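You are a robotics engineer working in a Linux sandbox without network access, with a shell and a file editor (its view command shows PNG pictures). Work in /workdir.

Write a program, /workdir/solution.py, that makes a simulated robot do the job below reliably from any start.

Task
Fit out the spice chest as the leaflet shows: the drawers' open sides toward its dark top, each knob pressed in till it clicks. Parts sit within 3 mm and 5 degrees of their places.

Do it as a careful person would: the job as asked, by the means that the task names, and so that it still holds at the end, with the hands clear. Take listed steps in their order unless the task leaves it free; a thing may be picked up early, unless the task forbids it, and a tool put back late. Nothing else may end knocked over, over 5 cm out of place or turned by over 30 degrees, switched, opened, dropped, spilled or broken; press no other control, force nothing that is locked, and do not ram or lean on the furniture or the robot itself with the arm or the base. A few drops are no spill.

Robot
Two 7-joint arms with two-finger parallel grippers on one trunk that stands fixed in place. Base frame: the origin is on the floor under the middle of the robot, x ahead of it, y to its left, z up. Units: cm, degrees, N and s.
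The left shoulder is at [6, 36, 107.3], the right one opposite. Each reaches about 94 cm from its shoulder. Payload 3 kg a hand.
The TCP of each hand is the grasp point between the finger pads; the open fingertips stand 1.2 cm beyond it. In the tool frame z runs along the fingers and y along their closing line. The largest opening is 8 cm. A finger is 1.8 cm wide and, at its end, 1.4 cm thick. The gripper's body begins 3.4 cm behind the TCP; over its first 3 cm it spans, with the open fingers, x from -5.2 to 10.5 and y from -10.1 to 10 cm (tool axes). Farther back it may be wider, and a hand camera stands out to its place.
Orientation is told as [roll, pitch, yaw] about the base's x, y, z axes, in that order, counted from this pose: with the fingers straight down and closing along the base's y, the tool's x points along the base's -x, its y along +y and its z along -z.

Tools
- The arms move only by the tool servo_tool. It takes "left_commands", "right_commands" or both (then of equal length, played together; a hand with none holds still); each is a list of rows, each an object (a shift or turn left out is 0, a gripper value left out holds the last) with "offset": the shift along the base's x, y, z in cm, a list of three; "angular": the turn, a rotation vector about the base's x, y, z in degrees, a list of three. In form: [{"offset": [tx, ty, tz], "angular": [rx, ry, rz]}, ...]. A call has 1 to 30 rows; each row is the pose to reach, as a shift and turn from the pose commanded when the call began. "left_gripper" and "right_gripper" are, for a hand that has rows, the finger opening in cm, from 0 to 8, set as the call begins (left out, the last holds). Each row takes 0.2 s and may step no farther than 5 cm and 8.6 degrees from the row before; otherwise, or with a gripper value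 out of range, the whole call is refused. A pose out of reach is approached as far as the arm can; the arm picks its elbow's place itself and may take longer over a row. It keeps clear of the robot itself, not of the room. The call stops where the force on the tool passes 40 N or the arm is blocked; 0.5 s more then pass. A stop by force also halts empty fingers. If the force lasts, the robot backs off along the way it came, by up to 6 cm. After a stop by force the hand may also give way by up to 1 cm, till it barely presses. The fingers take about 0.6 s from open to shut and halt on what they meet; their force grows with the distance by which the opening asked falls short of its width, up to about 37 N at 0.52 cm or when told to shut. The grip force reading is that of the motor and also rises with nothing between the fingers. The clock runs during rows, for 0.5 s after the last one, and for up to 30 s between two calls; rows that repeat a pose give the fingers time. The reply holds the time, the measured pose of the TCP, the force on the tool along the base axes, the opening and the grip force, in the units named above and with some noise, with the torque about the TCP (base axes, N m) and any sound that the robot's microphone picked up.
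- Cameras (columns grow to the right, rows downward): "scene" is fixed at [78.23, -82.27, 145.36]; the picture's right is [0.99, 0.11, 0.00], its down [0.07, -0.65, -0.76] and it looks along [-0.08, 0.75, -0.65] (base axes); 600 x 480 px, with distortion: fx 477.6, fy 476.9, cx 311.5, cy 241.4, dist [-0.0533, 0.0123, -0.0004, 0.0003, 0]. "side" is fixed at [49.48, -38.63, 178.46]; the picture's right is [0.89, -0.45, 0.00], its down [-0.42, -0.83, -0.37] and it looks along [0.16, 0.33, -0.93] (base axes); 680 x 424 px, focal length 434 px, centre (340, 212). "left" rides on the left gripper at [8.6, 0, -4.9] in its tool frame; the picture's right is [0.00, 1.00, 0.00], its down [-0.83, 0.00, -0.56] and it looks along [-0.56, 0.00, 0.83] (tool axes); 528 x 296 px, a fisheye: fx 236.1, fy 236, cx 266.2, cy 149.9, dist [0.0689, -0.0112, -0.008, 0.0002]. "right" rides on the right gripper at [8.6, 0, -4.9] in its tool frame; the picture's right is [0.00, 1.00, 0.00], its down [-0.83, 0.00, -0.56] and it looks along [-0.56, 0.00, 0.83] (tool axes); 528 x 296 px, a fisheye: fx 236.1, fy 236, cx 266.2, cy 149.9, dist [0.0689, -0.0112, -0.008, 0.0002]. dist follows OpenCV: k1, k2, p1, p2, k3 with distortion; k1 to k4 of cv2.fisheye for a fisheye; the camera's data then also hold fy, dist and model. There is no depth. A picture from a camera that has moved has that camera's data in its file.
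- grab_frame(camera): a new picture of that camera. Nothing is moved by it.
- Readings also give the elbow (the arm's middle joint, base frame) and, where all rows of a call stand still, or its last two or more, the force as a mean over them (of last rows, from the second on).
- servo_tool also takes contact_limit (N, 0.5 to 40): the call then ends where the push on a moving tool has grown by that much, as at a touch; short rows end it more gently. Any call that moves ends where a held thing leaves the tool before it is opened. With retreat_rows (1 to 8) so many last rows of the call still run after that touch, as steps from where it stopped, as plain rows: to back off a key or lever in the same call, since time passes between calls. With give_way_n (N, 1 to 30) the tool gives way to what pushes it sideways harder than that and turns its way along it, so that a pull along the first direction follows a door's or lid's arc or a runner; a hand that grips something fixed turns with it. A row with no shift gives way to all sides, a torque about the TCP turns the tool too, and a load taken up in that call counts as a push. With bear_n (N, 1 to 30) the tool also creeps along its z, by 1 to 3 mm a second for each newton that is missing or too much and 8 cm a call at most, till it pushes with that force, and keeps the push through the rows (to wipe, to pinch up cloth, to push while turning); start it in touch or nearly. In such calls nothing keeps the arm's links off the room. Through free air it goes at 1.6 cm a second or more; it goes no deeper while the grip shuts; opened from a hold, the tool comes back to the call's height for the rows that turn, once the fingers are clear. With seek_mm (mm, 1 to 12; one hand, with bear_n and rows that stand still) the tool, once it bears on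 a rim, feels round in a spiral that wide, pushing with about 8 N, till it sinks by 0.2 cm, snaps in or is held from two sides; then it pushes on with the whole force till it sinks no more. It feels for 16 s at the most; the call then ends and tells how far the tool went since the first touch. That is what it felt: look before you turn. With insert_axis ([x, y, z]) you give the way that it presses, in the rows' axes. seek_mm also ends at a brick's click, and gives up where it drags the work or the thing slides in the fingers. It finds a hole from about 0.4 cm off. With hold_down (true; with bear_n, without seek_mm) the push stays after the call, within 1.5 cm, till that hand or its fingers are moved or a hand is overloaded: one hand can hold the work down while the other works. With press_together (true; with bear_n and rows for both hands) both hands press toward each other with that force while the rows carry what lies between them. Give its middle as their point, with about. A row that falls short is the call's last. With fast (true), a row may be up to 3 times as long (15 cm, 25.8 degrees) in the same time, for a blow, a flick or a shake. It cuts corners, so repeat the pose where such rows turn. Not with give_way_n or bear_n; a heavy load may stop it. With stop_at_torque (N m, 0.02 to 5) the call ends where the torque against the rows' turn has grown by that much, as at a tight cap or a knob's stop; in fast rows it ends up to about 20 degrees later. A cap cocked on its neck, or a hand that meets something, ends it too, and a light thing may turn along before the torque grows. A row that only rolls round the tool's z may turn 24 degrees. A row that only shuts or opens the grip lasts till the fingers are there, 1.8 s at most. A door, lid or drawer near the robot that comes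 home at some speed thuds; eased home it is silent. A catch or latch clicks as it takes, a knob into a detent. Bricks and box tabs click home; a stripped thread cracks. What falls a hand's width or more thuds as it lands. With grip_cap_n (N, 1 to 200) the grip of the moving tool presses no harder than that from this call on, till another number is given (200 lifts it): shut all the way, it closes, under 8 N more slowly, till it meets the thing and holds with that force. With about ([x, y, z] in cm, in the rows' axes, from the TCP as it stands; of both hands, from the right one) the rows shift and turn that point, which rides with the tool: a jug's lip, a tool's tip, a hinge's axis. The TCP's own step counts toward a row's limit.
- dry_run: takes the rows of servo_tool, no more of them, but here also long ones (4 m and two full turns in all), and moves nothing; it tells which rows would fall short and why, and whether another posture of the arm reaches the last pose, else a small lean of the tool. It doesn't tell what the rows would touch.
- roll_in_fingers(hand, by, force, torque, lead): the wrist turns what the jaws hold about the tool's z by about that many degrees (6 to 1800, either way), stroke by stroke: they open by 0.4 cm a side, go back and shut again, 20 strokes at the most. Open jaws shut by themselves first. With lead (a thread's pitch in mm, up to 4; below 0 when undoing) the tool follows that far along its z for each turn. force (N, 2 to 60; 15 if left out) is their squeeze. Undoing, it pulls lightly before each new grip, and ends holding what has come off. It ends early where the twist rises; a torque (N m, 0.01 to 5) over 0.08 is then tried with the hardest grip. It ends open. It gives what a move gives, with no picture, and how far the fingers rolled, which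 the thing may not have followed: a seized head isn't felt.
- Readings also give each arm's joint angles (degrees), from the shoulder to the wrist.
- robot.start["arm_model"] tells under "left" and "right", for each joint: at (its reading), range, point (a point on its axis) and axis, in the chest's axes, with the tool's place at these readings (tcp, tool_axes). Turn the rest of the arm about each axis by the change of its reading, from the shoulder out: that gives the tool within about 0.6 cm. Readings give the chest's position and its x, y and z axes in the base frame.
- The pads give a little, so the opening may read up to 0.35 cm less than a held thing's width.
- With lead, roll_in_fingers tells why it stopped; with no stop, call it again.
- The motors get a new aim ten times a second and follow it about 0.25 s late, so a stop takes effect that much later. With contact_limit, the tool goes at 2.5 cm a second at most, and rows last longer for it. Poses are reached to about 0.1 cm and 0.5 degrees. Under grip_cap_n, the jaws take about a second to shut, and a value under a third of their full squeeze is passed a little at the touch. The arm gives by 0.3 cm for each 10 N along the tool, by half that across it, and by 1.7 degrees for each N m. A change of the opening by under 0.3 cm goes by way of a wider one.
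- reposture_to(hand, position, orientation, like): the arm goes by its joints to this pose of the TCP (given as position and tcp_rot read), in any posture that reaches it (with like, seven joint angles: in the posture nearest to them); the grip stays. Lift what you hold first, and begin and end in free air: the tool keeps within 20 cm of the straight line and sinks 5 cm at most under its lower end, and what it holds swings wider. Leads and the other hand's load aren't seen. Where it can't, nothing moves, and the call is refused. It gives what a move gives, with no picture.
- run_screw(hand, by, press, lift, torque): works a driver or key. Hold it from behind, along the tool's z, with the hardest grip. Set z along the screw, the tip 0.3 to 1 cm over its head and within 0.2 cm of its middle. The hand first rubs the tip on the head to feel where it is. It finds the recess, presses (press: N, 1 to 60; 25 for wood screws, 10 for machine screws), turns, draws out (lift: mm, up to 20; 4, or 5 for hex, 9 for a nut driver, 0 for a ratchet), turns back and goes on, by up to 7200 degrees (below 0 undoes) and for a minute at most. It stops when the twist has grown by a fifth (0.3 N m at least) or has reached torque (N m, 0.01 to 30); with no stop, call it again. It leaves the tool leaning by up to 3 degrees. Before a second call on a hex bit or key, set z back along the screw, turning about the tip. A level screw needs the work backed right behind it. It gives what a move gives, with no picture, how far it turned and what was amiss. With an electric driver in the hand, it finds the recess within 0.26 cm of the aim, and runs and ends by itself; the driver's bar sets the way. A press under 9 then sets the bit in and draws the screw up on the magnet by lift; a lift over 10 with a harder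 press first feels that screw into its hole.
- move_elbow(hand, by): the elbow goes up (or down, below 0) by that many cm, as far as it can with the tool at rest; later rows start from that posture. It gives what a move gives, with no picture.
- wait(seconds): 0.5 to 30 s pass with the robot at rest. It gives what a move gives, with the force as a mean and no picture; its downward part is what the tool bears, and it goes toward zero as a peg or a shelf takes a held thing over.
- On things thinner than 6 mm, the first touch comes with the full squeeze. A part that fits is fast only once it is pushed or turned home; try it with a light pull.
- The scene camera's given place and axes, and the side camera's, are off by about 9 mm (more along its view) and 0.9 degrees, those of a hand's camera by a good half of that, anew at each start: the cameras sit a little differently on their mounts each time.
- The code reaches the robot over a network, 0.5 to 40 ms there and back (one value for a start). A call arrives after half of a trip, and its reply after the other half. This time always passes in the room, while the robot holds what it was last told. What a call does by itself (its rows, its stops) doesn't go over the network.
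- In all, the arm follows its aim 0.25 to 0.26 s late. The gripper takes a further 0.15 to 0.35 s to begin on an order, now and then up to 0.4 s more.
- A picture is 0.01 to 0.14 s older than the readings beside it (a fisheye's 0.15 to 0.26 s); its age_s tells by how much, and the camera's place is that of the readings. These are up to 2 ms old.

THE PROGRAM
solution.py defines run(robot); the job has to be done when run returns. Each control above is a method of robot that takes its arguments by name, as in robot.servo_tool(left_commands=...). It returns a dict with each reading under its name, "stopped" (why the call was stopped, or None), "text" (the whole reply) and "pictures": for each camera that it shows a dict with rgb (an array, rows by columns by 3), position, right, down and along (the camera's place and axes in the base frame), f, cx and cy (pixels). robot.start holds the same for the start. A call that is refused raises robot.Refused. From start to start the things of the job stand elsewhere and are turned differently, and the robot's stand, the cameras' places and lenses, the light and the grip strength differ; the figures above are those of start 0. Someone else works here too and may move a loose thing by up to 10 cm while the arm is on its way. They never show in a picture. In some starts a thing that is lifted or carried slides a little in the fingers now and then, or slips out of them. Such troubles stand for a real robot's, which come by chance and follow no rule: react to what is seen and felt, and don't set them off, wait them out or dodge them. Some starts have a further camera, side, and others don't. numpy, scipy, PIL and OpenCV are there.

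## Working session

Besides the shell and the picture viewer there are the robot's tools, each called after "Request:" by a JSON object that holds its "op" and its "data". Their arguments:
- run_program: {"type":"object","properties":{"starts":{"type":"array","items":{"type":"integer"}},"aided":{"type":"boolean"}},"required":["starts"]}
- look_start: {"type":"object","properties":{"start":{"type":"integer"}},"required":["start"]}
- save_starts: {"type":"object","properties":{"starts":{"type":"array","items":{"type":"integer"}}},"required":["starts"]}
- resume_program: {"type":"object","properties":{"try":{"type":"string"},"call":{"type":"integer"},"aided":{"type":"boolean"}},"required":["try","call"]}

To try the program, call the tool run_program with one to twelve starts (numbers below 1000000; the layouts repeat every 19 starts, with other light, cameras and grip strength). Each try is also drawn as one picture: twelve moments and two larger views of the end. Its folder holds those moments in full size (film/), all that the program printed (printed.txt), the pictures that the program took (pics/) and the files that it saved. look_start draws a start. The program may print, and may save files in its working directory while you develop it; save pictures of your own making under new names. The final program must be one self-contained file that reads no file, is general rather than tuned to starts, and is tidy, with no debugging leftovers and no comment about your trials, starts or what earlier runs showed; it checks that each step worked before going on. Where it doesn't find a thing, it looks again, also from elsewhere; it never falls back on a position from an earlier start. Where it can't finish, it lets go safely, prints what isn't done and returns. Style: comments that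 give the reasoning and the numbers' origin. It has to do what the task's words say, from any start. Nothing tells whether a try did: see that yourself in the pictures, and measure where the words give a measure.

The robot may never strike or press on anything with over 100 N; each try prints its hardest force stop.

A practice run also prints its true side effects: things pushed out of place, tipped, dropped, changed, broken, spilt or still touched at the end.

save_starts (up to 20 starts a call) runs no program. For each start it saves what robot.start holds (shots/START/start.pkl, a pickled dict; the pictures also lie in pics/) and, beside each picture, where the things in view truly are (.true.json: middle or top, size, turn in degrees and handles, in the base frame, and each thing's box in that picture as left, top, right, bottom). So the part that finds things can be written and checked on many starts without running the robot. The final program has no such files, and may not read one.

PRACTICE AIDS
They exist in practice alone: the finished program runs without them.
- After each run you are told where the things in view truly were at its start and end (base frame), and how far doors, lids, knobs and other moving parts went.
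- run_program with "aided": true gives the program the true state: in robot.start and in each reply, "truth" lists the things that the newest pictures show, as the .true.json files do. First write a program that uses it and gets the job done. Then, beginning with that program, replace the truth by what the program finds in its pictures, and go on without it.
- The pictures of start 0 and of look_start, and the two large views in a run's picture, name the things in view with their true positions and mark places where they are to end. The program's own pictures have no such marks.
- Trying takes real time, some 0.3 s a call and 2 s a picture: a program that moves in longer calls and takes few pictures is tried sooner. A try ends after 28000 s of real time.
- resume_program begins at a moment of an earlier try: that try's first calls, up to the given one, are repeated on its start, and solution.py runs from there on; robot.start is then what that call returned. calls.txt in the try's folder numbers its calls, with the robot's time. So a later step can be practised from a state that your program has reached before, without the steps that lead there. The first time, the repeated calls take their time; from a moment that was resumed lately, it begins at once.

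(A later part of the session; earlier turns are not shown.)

```bash
cd /workdir && cat src/*.py > solution.py && python3 -c "import solution" && python3 dev/unused.py && awk 'length>120' solution.py; cp solution.py old/solution_final_036.py; diff old/solution_final_032.py solution.py; md5sum solution.py; for n in 131 132 134 135 136 149 152 156 179 180; do ls -d runs/*_start$n 2>/dev/null; done
```

```text
unused: ['run']
attr unused: []
undefined: set()
faces {'eye'}
1372a1373,1376
>         def drift(within):
>             """How much of the gap to the wall the elbow has used up, where that gap is under `within`."""
>             return max(0, (gaps(self.solids([self.tool]), wall, within) - gaps(self.solids(), wall, within))[0])
> 
1375c1379,1380
<             count = int(max(4, gaps(self.solids(), wall, 15.0)[0]))
---
>             room = gaps(self.solids(rows[:15]), wall, 20.0) - drift(20.0)
>             count = max(2, np.argmin(np.r_[room > 1 + np.arange(len(room)), False]))
1378c1383
<             if abs(self.swivel) > MOST_SWIVEL:
---
>             if abs(self.swivel) > MOST_SWIVEL or drift(5.0) > 0.7:
2280,2281c2285
<                   / (1 + lean)
<                   for hand in self.hands}
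---
>                   / (1 + lean) for hand in self.hands}
2285a2290,2292
>         if rank:  # while that hand turns, its elbow drifts aside: it needs twice the hand's room from the wall
>             wall = self.walls[1, 3, 1] - self.walls[1, 4, 1]
>             costs += 0.4 * np.maximum(0, spots[:, 1] + 24 - wall)
26f74c27fe5db305667d7ee81f001b5f  solution.py
```

Request:
{"op": "run_program", "data": {"starts": [131,132,134,135,136,149,152,156,179,180]}}

```text
start 131: the program ran to its end; ended at 990 s after 687 calls; force stops 0; side effects: none; picture: runs/036_start131/film.png
truly, at the start (base frame, cm): spice chest case middle [75.6, 1.9, 78.1], turned 92.0 degrees; one-groove shelf middle [88.8, 27.8, 78.2], turned -95.0 degrees; two-groove shelf middle [82.9, 28.4, 78.2], turned -95.0 degrees; divider middle [77.2, 32.2, 78.2], turned -95.0 degrees; divider middle [76.6, 25.7, 78.2], turned -95.0 degrees; wide drawer middle [62.9, -24.4, 77.5], turned -96.0 degrees; small drawer middle [76.3, -14.1, 77.5], turned 132.0 degrees; small drawer middle [65.7, -38.0, 77.5], turned -167.0 degrees; small drawer middle [73.8, -32.0, 77.5], turned -86.0 degrees; small drawer middle [89.4, -28.9, 77.5], turned -112.0 degrees; drawer knob middle [67.1, 39.7, 75.5], turned -62.0 degrees; drawer knob middle [56.7, 36.5, 75.5], turned -178.0 degrees; drawer knob middle [61.6, 7.3, 75.5], turned -127.0 degrees; drawer knob middle [58.6, 42.2, 75.5], turned -100.0 degrees; drawer knob middle [59.6, -9.3, 75.5], turned 1.0 degrees; knob rack middle [63.0, 25.5, 74.9], turned -90.0 degrees
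truly, at the end (base frame, cm): spice chest case middle [69.8, 2.0, 78.1], turned 91.0 degrees; one-groove shelf middle [72.5, 2.1, 78.1], turned 91.0 degrees; two-groove shelf middle [67.1, 1.9, 78.1], turned -89.0 degrees; divider middle [64.4, 1.8, 78.1], turned 1.0 degrees; divider middle [69.8, 2.0, 78.1], turned -178.0 degrees; wide drawer middle [75.2, 2.1, 78.1], turned 91.0 degrees; small drawer middle [70.0, -2.0, 78.1], turned 91.0 degrees; small drawer middle [64.3, 5.8, 78.1], turned 91.0 degrees; small drawer middle [69.7, 6.0, 78.1], turned 91.0 degrees; small drawer middle [64.5, -2.1, 78.1], turned 91.0 degrees; drawer knob middle [64.5, -2.1, 82.2], turned -131.0 degrees; drawer knob middle [75.2, 2.1, 82.2], turned 117.0 degrees; drawer knob middle [70.0, -2.0, 82.2], turned 163.0 degrees; drawer knob middle [64.3, 5.8, 82.2], turned 173.0 degrees; drawer knob middle [69.7, 6.0, 82.2], turned -54.0 degrees; knob rack middle [63.0, 25.5, 74.9], turned -90.0 degrees
The chest is fitted out.

start 132: the program ran to its end; ended at 874 s after 609 calls; force stops 0; side effects: none; picture: runs/036_start132/film.png
truly, at the start (base frame, cm): spice chest case middle [79.0, 10.3, 78.1], turned -119.0 degrees; one-groove shelf middle [84.5, 38.1, 78.2], turned -92.0 degrees; two-groove shelf middle [78.5, 38.3, 78.2], turned -92.0 degrees; divider middle [72.6, 41.8, 78.2], turned -92.0 degrees; divider middle [72.4, 35.2, 78.2], turned -92.0 degrees; wide drawer middle [59.6, 15.5, 77.5], turned -98.0 degrees; small drawer middle [73.2, -26.2, 77.5], turned -75.0 degrees; small drawer middle [86.3, -24.6, 77.5], turned -71.0 degrees; small drawer middle [84.3, -9.0, 77.5], turned -16.0 degrees; small drawer middle [67.0, -7.6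, 77.5], turned 176.0 degrees; drawer knob middle [67.9, 26.9, 75.5], turned -85.0 degrees; drawer knob middle [90.8, 30.1, 75.5], turned 171.0 degrees; drawer knob middle [57.1, 30.7, 75.5], turned 138.0 degrees; drawer knob middle [55.7, 34.6, 75.5], turned 175.0 degrees; drawer knob middle [56.5, 46.0, 75.5], turned 35.0 degrees; knob rack middle [63.0, 35.5, 74.9], turned -90.0 degrees
truly, at the end (base frame, cm): spice chest case middle [70.0, -0.4, 78.1], turned -118.0 degrees; one-groove shelf middle [67.6, 0.9, 78.1], turned -118.0 degrees; two-groove shelf middle [72.4, -1.7, 78.1], turned -119.0 degrees; divider middle [74.8, -2.9, 78.1], turned -29.0 degrees; divider middle [70.0, -0.4, 78.1], turned -28.0 degrees; wide drawer middle [65.3, 2.2, 78.1], turned -119.0 degrees; small drawer middle [68.1, -3.9, 78.1], turned -118.0 degrees; small drawer middle [76.7, 0.5, 78.1], turned -118.0 degrees; small drawer middle [72.8, -6.4, 78.1], turned -118.0 degrees; small drawer middle [71.9, 3.0, 78.1], turned -119.0 degrees; drawer knob middle [71.9, 3.0, 82.2], turned -125.0 degrees; drawer knob middle [72.8, -6.4, 82.2], turned 180.0 degrees; drawer knob middle [68.1, -3.9, 82.2], turned 126.0 degrees; drawer knob middle [76.7, 0.5, 82.2], turned -138.0 degrees; drawer knob middle [65.3, 2.2, 82.2], turned 119.0 degrees; knob rack middle [63.0, 35.5, 74.9], turned -90.0 degrees
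The chest is fitted out.

start 134: the program ran to its end; ended at 912 s after 633 calls; force stops 0; side effects: none; picture: runs/036_start134/film.png
truly, at the start (base frame, cm): spice chest case middle [76.7, -1.4, 78.1], turned 140.0 degrees; one-groove shelf middle [85.0, 22.2, 78.2], turned -90.0 degrees; two-groove shelf middle [79.0, 22.1, 78.2], turned -90.0 degrees; divider middle [73.0, 25.4, 78.2], turned -90.0 degrees; divider middle [73.0, 18.8, 78.2], turned -90.0 degrees; wide drawer middle [65.4, -34.5, 77.5], turned 91.0 degrees; small drawer middle [61.1, -20.7, 77.5], turned 171.0 degrees; small drawer middle [77.2, -21.1, 77.5], turned 107.0 degrees; small drawer middle [79.7, -34.2, 77.5], turned 46.0 degrees; small drawer middle [90.2, -26.5, 77.5], turned -59.0 degrees; drawer knob middle [57.9, 23.9, 75.5], turned 172.0 degrees; drawer knob middle [67.6, 15.6, 75.5], turned 72.0 degrees; drawer knob middle [64.6, 41.5, 75.5], turned -45.0 degrees; drawer knob middle [67.6, 26.1, 75.5], turned 6.0 degrees; drawer knob middle [72.9, 35.3, 75.5], turned 134.0 degrees; knob rack middle [63.0, 25.5, 74.9], turned -90.0 degrees
truly, at the end (base frame, cm): spice chest case middle [71.9, -1.1, 78.1], turned 143.0 degrees; one-groove shelf middle [73.5, 1.0, 78.1], turned 143.0 degrees; two-groove shelf middle [70.3, -3.3, 78.1], turned -37.0 degrees; divider middle [71.9, -1.1, 78.1], turned -127.0 degrees; divider middle [68.6, -5.4, 78.1], turned -127.0 degrees; wide drawer middle [75.1, 3.2, 78.1], turned 143.0 degrees; small drawer middle [71.8, -7.7, 78.1], turned 143.0 degrees; small drawer middle [68.8, 1.2, 78.1], turned 143.0 degrees; small drawer middle [75.0, -3.6, 78.1], turned 143.0 degrees; small drawer middle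 [65.5, -3.1, 78.1], turned 143.0 degrees; drawer knob middle [65.5, -3.1, 82.2], turned 79.0 degrees; drawer knob middle [75.0, -3.6, 82.2], turned 33.0 degrees; drawer knob middle [71.8, -7.7, 82.2], turned -62.0 degrees; drawer knob middle [68.8, 1.2, 82.2], turned -126.0 degrees; drawer knob middle [75.1, 3.2, 82.2], turned 153.0 degrees; knob rack middle [63.0, 25.5, 74.9], turned -90.0 degrees
The chest is fitted out.

start 135: the program ran to its end; ended at 929 s after 647 calls; force stops 0; side effects: none; picture: runs/036_start135/film.png
truly, at the start (base frame, cm): spice chest case middle [75.0, -0.5, 78.1], turned 90.0 degrees; one-groove shelf middle [89.1, 23.9, 78.2], turned -94.0 degrees; two-groove shelf middle [83.1, 24.3, 78.2], turned -94.0 degrees; divider middle [77.3, 28.0, 78.2], turned -94.0 degrees; divider middle [76.9, 21.4, 78.2], turned -94.0 degrees; wide drawer middle [58.0, -14.5, 77.5], turned 86.0 degrees; small drawer middle [72.0, -42.2, 77.5], turned 115.0 degrees; small drawer middle [71.9, -26.4, 77.5], turned -42.0 degrees; small drawer middle [81.2, -16.3, 77.5], turned 133.0 degrees; small drawer middle [83.4, -26.7, 77.5], turned 164.0 degrees; drawer knob middle [76.2, 13.0, 75.5], turned -113.0 degrees; drawer knob middle [55.3, 30.3, 75.5], turned 52.0 degrees; drawer knob middle [82.4, 36.1, 75.5], turned -82.0 degrees; drawer knob middle [74.4, 35.2, 75.5], turned 144.0 degrees; drawer knob middle [68.5, 42.3, 75.5], turned 58.0 degrees; knob rack middle [63.0, 25.5, 74.9], turned -90.0 degrees
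truly, at the end (base frame, cm): spice chest case middle [71.0, -0.5, 78.1], turned 90.0 degrees; one-groove shelf middle [73.8, -0.5, 78.1], turned 90.0 degrees; two-groove shelf middle [68.3, -0.5, 78.1], turned -90.0 degrees; divider middle [71.0, -0.5, 78.1], turned 0.0 degrees; divider middle [65.6, -0.5, 78.1], turned 0.0 degrees; wide drawer middle [76.4, -0.5, 78.1], turned 90.0 degrees; small drawer middle [71.1, -4.4, 78.1], turned 90.0 degrees; small drawer middle [65.6, 3.5, 78.1], turned 90.0 degrees; small drawer middle [65.7, -4.4, 78.1], turned 90.0 degrees; small drawer middle [71.1, 3.4, 78.1], turned 90.0 degrees; drawer knob middle [76.4, -0.5, 82.2], turned -96.0 degrees; drawer knob middle [71.1, 3.4, 82.2], turned -35.0 degrees; drawer knob middle [65.7, -4.4, 82.2], turned -147.0 degrees; drawer knob middle [65.6, 3.5, 82.2], turned -136.0 degrees; drawer knob middle [71.1, -4.4, 82.2], turned -12.0 degrees; knob rack middle [63.0, 25.5, 74.9], turned -90.0 degrees
Trouble: the fingers did not get the small drawer.
The chest is fitted out.

start 136: the program ran to its end; ended at 1020 s after 663 calls; force stops 0; side effects: none; picture: runs/036_start136/film.png
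truly, at the start (base frame, cm): spice chest case middle [82.9, 9.8, 78.1], turned 87.0 degrees; one-groove shelf middle [89.6, 33.8, 78.2], turned -94.0 degrees; two-groove shelf middle [83.6, 34.3, 78.2], turned -94.0 degrees; divider middle [77.9, 38.0, 78.2], turned -94.0 degrees; divider middle [77.4, 31.4, 78.2], turned -94.0 degrees; wide drawer middle [67.1, -25.2, 77.5], turned -84.0 degrees; small drawer middle [89.7, -30.2, 77.5], turned -47.0 degrees; small drawer middle [77.9, -24.6, 77.5], turned -163.0 degrees; small drawer middle [88.1, -12.8, 77.5], turned 157.0 degrees; small drawer middle [74.6, -12.6, 77.5], turned -13.0 degrees; drawer knob middle [69.4, 14.8, 75.5], turned 106.0 degrees; drawer knob middle [83.4, 46.4, 75.5], turned 171.0 degrees; drawer knob middle [78.4, 45.7, 75.5], turned -82.0 degrees; drawer knob middle [64.5, 12.3, 75.5], turned -151.0 degrees; drawer knob middle [64.0, 18.0, 75.5], turned 42.0 degrees; knob rack middle [68.0, 35.5, 74.9], turned -90.0 degrees
truly, at the end (base frame, cm): spice chest case middle [70.6, -10.8, 78.1], turned 98.0 degrees; one-groove shelf middle [73.3, -10.4, 78.1], turned 98.0 degrees; two-groove shelf middle [73.7, 10.1, 77.5], turned -135.0 degrees; divider middle [75.9, 38.6, 78.2], turned -95.0 degrees; divider middle [75.4, 32.1, 78.2], turned -95.0 degrees; wide drawer middle [67.6, -27.8, 77.5], turned -82.0 degrees; small drawer middle [89.7, -30.2, 77.5], turned -47.0 degrees; small drawer middle [77.9, -24.6, 77.5], turned -163.0 degrees; small drawer middle [88.1, -12.8, 77.5], turned 157.0 degrees; small drawer middle [78.0, -38.0, 77.5], turned -134.0 degrees; drawer knob middle [66.1, -39.9, 75.5], turned 160.0 degrees; drawer knob middle [83.4, 46.4, 75.5], turned 171.0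 degrees; drawer knob middle [78.4, 45.7, 75.5], turned -82.0 degrees; drawer knob middle [64.5, 12.3, 75.5], turned -151.0 degrees; drawer knob middle [64.0, 18.0, 75.5], turned 42.0 degrees; knob rack middle [68.0, 35.5, 74.9], turned -90.0 degrees
Trouble: the upper shelf does not go in.
Trouble: the upper shelf does not go in.
Trouble: the upper shelf does not go in.
Trouble: the upper shelf does not go in.
Trouble: the upper shelf does not go in.
Trouble: the upper shelf does not go in.
Trouble: the upper shelf does not go in.
Trouble: the upper shelf does not go in.
Not fitted: wide drawer, small drawer, small drawer, small drawer, small drawer, upper shelf, divider, divider, knob, knob, knob, knob, knob.

start 149: the program ran to its end; ended at 1019 s after 718 calls; force stops 0; side effects: none; picture: runs/036_start149/film.png
truly, at the start (base frame, cm): spice chest case middle [80.2, -9.4, 78.1], turned -3.0 degrees; one-groove shelf middle [85.0, 20.5, 78.2], turned -90.0 degrees; two-groove shelf middle [79.0, 20.5, 78.2], turned -90.0 degrees; divider middle [73.0, 23.8, 78.2], turned -90.0 degrees; divider middle [73.0, 17.2, 78.2], turned -90.0 degrees; wide drawer middle [63.2, -36.7, 77.5], turned -100.0 degrees; small drawer middle [64.7, -15.4, 77.5], turned -85.0 degrees; small drawer middle [89.1, -41.7, 77.5], turned -48.0 degrees; small drawer middle [75.0, -38.0, 77.5], turned -104.0 degrees; small drawer middle [75.9, -25.2, 77.5], turned -20.0 degrees; drawer knob middle [66.2, 4.9, 75.5], turned -172.0 degrees; drawer knob middle [70.8, 5.4, 75.5], turned -107.0 degrees; drawer knob middle [59.1, 34.1, 75.5], turned -59.0 degrees; drawer knob middle [93.3, 29.6, 75.5], turned -72.0 degrees; drawer knob middle [80.7, 9.0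, 75.5], turned -19.0 degrees; knob rack middle [63.0, 20.5, 74.9], turned -90.0 degrees
truly, at the end (base frame, cm): spice chest case middle [70.6, -8.1, 78.1], turned -3.0 degrees; one-groove shelf middle [70.4, -10.8, 78.1], turned -3.0 degrees; two-groove shelf middle [70.7, -5.4, 78.1], turned -3.0 degrees; divider middle [70.9, -2.7, 78.1], turned -93.0 degrees; divider middle [70.5, -8.1, 78.1], turned -93.0 degrees; wide drawer middle [70.3, -13.4, 78.1], turned -3.0 degrees; small drawer middle [74.4, -8.3, 78.1], turned -3.0 degrees; small drawer middle [67.0, -2.5, 78.1], turned -3.0 degrees; small drawer middle [66.7, -7.9, 78.1], turned -3.0 degrees; small drawer middle [74.8, -2.9, 78.1], turned -3.0 degrees; drawer knob middle [66.7, -7.9, 82.2], turned -12.0 degrees; drawer knob middle [70.3, -13.4, 82.2], turned -27.0 degrees; drawer knob middle [67.0, -2.5, 82.2], turned -109.0 degrees; drawer knob middle [74.4, -8.3, 82.2], turned -178.0 degrees; drawer knob middle [74.8, -2.9, 82.2], turned -18.0 degrees; knob rack middle [63.0, 20.5, 74.9], turned -90.0 degrees
The chest is fitted out.

start 152: the program ran to its end; ended at 969 s after 669 calls; force stops 0; side effects: none; picture: runs/036_start152/film.png
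truly, at the start (base frame, cm): spice chest case middle [80.1, -10.1, 78.1], turned 95.0 degrees; one-groove shelf middle [82.4, 23.2, 78.2], turned -90.0 degrees; two-groove shelf middle [76.4, 23.1, 78.2], turned -90.0 degrees; divider middle [70.4, 26.4, 78.2], turned -90.0 degrees; divider middle [70.4, 19.8, 78.2], turned -90.0 degrees; wide drawer middle [59.5, -34.0, 77.5], turned 73.0 degrees; small drawer middle [61.0, -18.3, 77.5], turned 1.0 degrees; small drawer middle [82.4, -45.1, 77.5], turned -171.0 degrees; small drawer middle [59.9, -1.0, 77.5], turned 84.0 degrees; small drawer middle [77.2, -29.3, 77.5], turned 60.0 degrees; drawer knob middle [77.7, 6.0, 75.5], turned -40.0 degrees; drawer knob middle [85.4, 34.2, 75.5], turned -104.0 degrees; drawer knob middle [57.3, 21.3, 75.5], turned -143.0 degrees; drawer knob middle [70.8, 5.1, 75.5], turned 107.0 degrees; drawer knob middle [85.6, 11.9, 75.5], turned 97.0 degrees; knob rack middle [63.0, 20.5, 74.9], turned -90.0 degrees
truly, at the end (base frame, cm): spice chest case middle [68.2, -10.1, 78.1], turned 95.0 degrees; one-groove shelf middle [70.9, -9.9, 78.1], turned 95.0 degrees; two-groove shelf middle [65.5, -10.3, 78.1], turned -85.0 degrees; divider middle [68.3, -10.1, 78.1], turned -175.0 degrees; divider middle [62.9, -10.6, 78.1], turned -176.0 degrees; wide drawer middle [73.6, -9.6, 78.1], turned 95.0 degrees; small drawer middle [63.2, -14.4, 78.1], turned 95.0 degrees; small drawer middle [62.5, -6.7, 78.1], turned 94.0 degrees; small drawer middle [67.9, -6.2, 78.1], turned 95.0 degrees; small drawer middle [68.6, -14.0, 78.1], turned 95.0 degrees; drawer knob middle [63.2, -14.4, 82.2], turned -90.0 degrees; drawer knob middle [68.6, -14.0, 82.2], turned -89.0 degrees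; drawer knob middle [67.9, -6.2, 82.2], turned -142.0 degrees; drawer knob middle [62.5, -6.7, 82.2], turned 6.0 degrees; drawer knob middle [73.6, -9.6, 82.2], turned 27.0 degrees; knob rack middle [63.0, 20.5, 74.9], turned -90.0 degrees
The chest is fitted out.

start 156: the program ran to its end; ended at 903 s after 641 calls; force stops 0; side effects: none; picture: runs/036_start156/film.png
truly, at the start (base frame, cm): spice chest case middle [67.5, -6.9, 78.1], turned 93.0 degrees; one-groove shelf middle [89.4, 22.8, 78.2], turned -95.0 degrees; two-groove shelf middle [83.5, 23.3, 78.2], turned -95.0 degrees; divider middle [77.8, 27.1, 78.2], turned -95.0 degrees; divider middle [77.2, 20.6, 78.2], turned -95.0 degrees; wide drawer middle [61.6, -34.5, 77.5], turned -73.0 degrees; small drawer middle [77.4, -25.1, 77.5], turned 120.0 degrees; small drawer middle [79.2, -40.5, 77.5], turned 92.0 degrees; small drawer middle [82.7, -2.8, 77.5], turned 90.0 degrees; small drawer middle [88.4, -38.1, 77.5], turned 22.0 degrees; drawer knob middle [82.6, 39.0, 75.5], turned 5.0 degrees; drawer knob middle [56.5, 20.6, 75.5], turned -56.0 degrees; drawer knob middle [64.4, 37.3, 75.5], turned 39.0 degrees; drawer knob middle [57.5, 28.9, 75.5], turned -22.0 degrees; drawer knob middle [72.8, 9.4, 75.5], turned 115.0 degrees; knob rack middle [63.0, 20.5, 74.9], turned -90.0 degrees
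truly, at the end (base frame, cm): spice chest case middle [67.2, -7.0, 78.1], turned 93.0 degrees; one-groove shelf middle [69.8, -6.9, 78.1], turned 93.0 degrees; two-groove shelf middle [64.5, -7.2, 78.1], turned -87.0 degrees; divider middle [61.8, -7.3, 78.1], turned 3.0 degrees; divider middle [67.2, -7.0, 78.1], turned 3.0 degrees; wide drawer middle [72.5, -6.8, 78.1], turned 93.0 degrees; small drawer middle [67.0, -3.1, 78.1], turned 93.0 degrees; small drawer middle [67.4, -10.9, 78.1], turned 93.0 degrees; small drawer middle [61.6, -3.5, 78.1], turned 93.0 degrees; small drawer middle [62.0, -11.3, 78.1], turned 93.0 degrees; drawer knob middle [62.0, -11.3, 82.2], turned -56.0 degrees; drawer knob middle [67.4, -10.9, 82.2], turned -113.0 degrees; drawer knob middle [61.6, -3.5, 82.2], turned 9.0 degrees; drawer knob middle [67.0, -3.1, 82.2], turned -78.0 degrees; drawer knob middle [72.5, -6.8, 82.2], turned -160.0 degrees; knob rack middle [63.0, 20.5, 74.9], turned -90.0 degrees
Trouble: the small drawer is not where it was.
The chest is fitted out.

start 179: the program ran to its end; ended at 990 s after 677 calls; force stops 0; side effects: none; picture: runs/036_start179/film.png
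truly, at the start (base frame, cm): spice chest case middle [72.0, -3.6, 78.1], turned 108.0 degrees; one-groove shelf middle [86.6, 20.9, 78.2], turned -94.0 degrees; two-groove shelf middle [80.7, 21.3, 78.2], turned -94.0 degrees; divider middle [74.9, 25.0, 78.2], turned -94.0 degrees; divider middle [74.4, 18.4, 78.2], turned -94.0 degrees; wide drawer middle [62.2, -33.4, 77.5], turned -114.0 degrees; small drawer middle [83.3, -23.7, 77.5], turned -93.0 degrees; small drawer middle [73.9, -43.7, 77.5], turned -136.0 degrees; small drawer middle [90.1, -29.2, 77.5], turned -93.0 degrees; small drawer middle [76.8, -33.6, 77.5], turned -149.0 degrees; drawer knob middle [57.0, 35.9, 75.5], turned -129.0 degrees; drawer knob middle [70.3, 33.5, 75.5], turned -69.0 degrees; drawer knob middle [54.7, 8.2, 75.5], turned -63.0 degrees; drawer knob middle [89.6, 6.2, 75.5], turned 88.0 degrees; drawer knob middle [65.7, 23.8, 74.8], turned 83.0 degrees; knob rack middle [60.6, 21.9, 74.9], turned -95.0 degrees
truly, at the end (base frame, cm): spice chest case middle [69.7, -14.5, 78.1], turned 107.0 degrees; one-groove shelf middle [72.2, -13.7, 78.1], turned 107.0 degrees; two-groove shelf middle [67.1, -15.3, 78.1], turned -73.0 degrees; divider middle [69.7, -14.5, 78.1], turned 17.0 degrees; divider middle [64.5, -16.0, 78.1], turned 16.0 degrees; wide drawer middle [74.8, -13.0, 78.1], turned 107.0 degrees; small drawer middle [65.6, -19.8, 78.1], turned 106.0 degrees; small drawer middle [68.5, -10.8, 78.1], turned 107.0 degrees; small drawer middle [63.3, -12.3, 78.1], turned 106.0 degrees; small drawer middle [70.8, -18.3, 78.1], turned 106.0 degrees; drawer knob middle [63.3, -12.3, 82.2], turned 177.0 degrees; drawer knob middle [68.5, -10.8, 82.2], turned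 -121.0 degrees; drawer knob middle [65.6, -19.8, 82.2], turned 130.0 degrees; drawer knob middle [74.8, -13.0, 82.2], turned 111.0 degrees; drawer knob middle [70.8, -18.3, 82.2], turned -174.0 degrees; knob rack middle [60.6, 21.9, 74.9], turned -95.0 degrees
The chest is fitted out.

start 180: the program ran to its end; ended at 1085 s after 743 calls; force stops 0; side effects: none; picture: runs/036_start180/film.png
truly, at the start (base frame, cm): spice chest case middle [74.3, 4.1, 78.1], turned 93.0 degrees; one-groove shelf middle [82.8, 37.2, 78.2], turned -106.0 degrees; two-groove shelf middle [77.1, 38.9, 78.2], turned -106.0 degrees; divider middle [72.2, 43.7, 78.2], turned -106.0 degrees; divider middle [70.4, 37.4, 78.2], turned -106.0 degrees; wide drawer middle [85.4, -17.7, 77.5], turned 99.0 degrees; small drawer middle [56.7, 7.0, 77.5], turned 112.0 degrees; small drawer middle [70.1, -13.0, 77.5], turned -5.0 degrees; small drawer middle [69.0, -24.6, 77.5], turned 70.0 degrees; small drawer middle [83.3, -35.9, 77.5], turned -142.0 degrees; drawer knob middle [63.6, 48.8, 75.5], turned 178.0 degrees; drawer knob middle [59.0, 14.3, 75.5], turned 113.0 degrees; drawer knob middle [75.1, 26.9, 75.5], turned -54.0 degrees; drawer knob middle [54.4, 20.6, 75.5], turned -167.0 degrees; drawer knob middle [65.4, 52.6, 75.5], turned -170.0 degrees; knob rack middle [63.0, 35.5, 74.9], turned -90.0 degrees
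truly, at the end (base frame, cm): spice chest case middle [68.7, 2.9, 78.1], turned 92.0 degrees; one-groove shelf middle [71.3, 2.9, 78.1], turned 92.0 degrees; two-groove shelf middle [65.9, 2.8, 78.1], turned -88.0 degrees; divider middle [63.2, 2.7, 78.1], turned 1.0 degrees; divider middle [68.6, 2.8, 78.1], turned 2.0 degrees; wide drawer middle [74.0, 3.0, 78.1], turned 92.0 degrees; small drawer middle [68.7, -1.0, 78.1], turned 92.0 degrees; small drawer middle [68.5, 6.7, 78.1], turned 92.0 degrees; small drawer middle [63.1, 6.7, 78.1], turned 92.0 degrees; small drawer middle [63.3, -1.2, 78.1], turned 92.0 degrees; drawer knob middle [63.1, 6.7, 82.2], turned 137.0 degrees; drawer knob middle [68.7, -1.0, 82.2], turned 154.0 degrees; drawer knob middle [63.3, -1.2, 82.2], turned -107.0 degrees; drawer knob middle [68.5, 6.7, 82.2], turned 129.0 degrees; drawer knob middle [74.0, 3.0, 82.2], turned 147.0 degrees; knob rack middle [63.0, 35.5, 74.9], turned -90.0 degrees
Trouble: the case is not where it was.
Trouble: the divider has turned in the fingers.
Trouble: the knob slipped out of the fingers.
The chest is fitted out.
```

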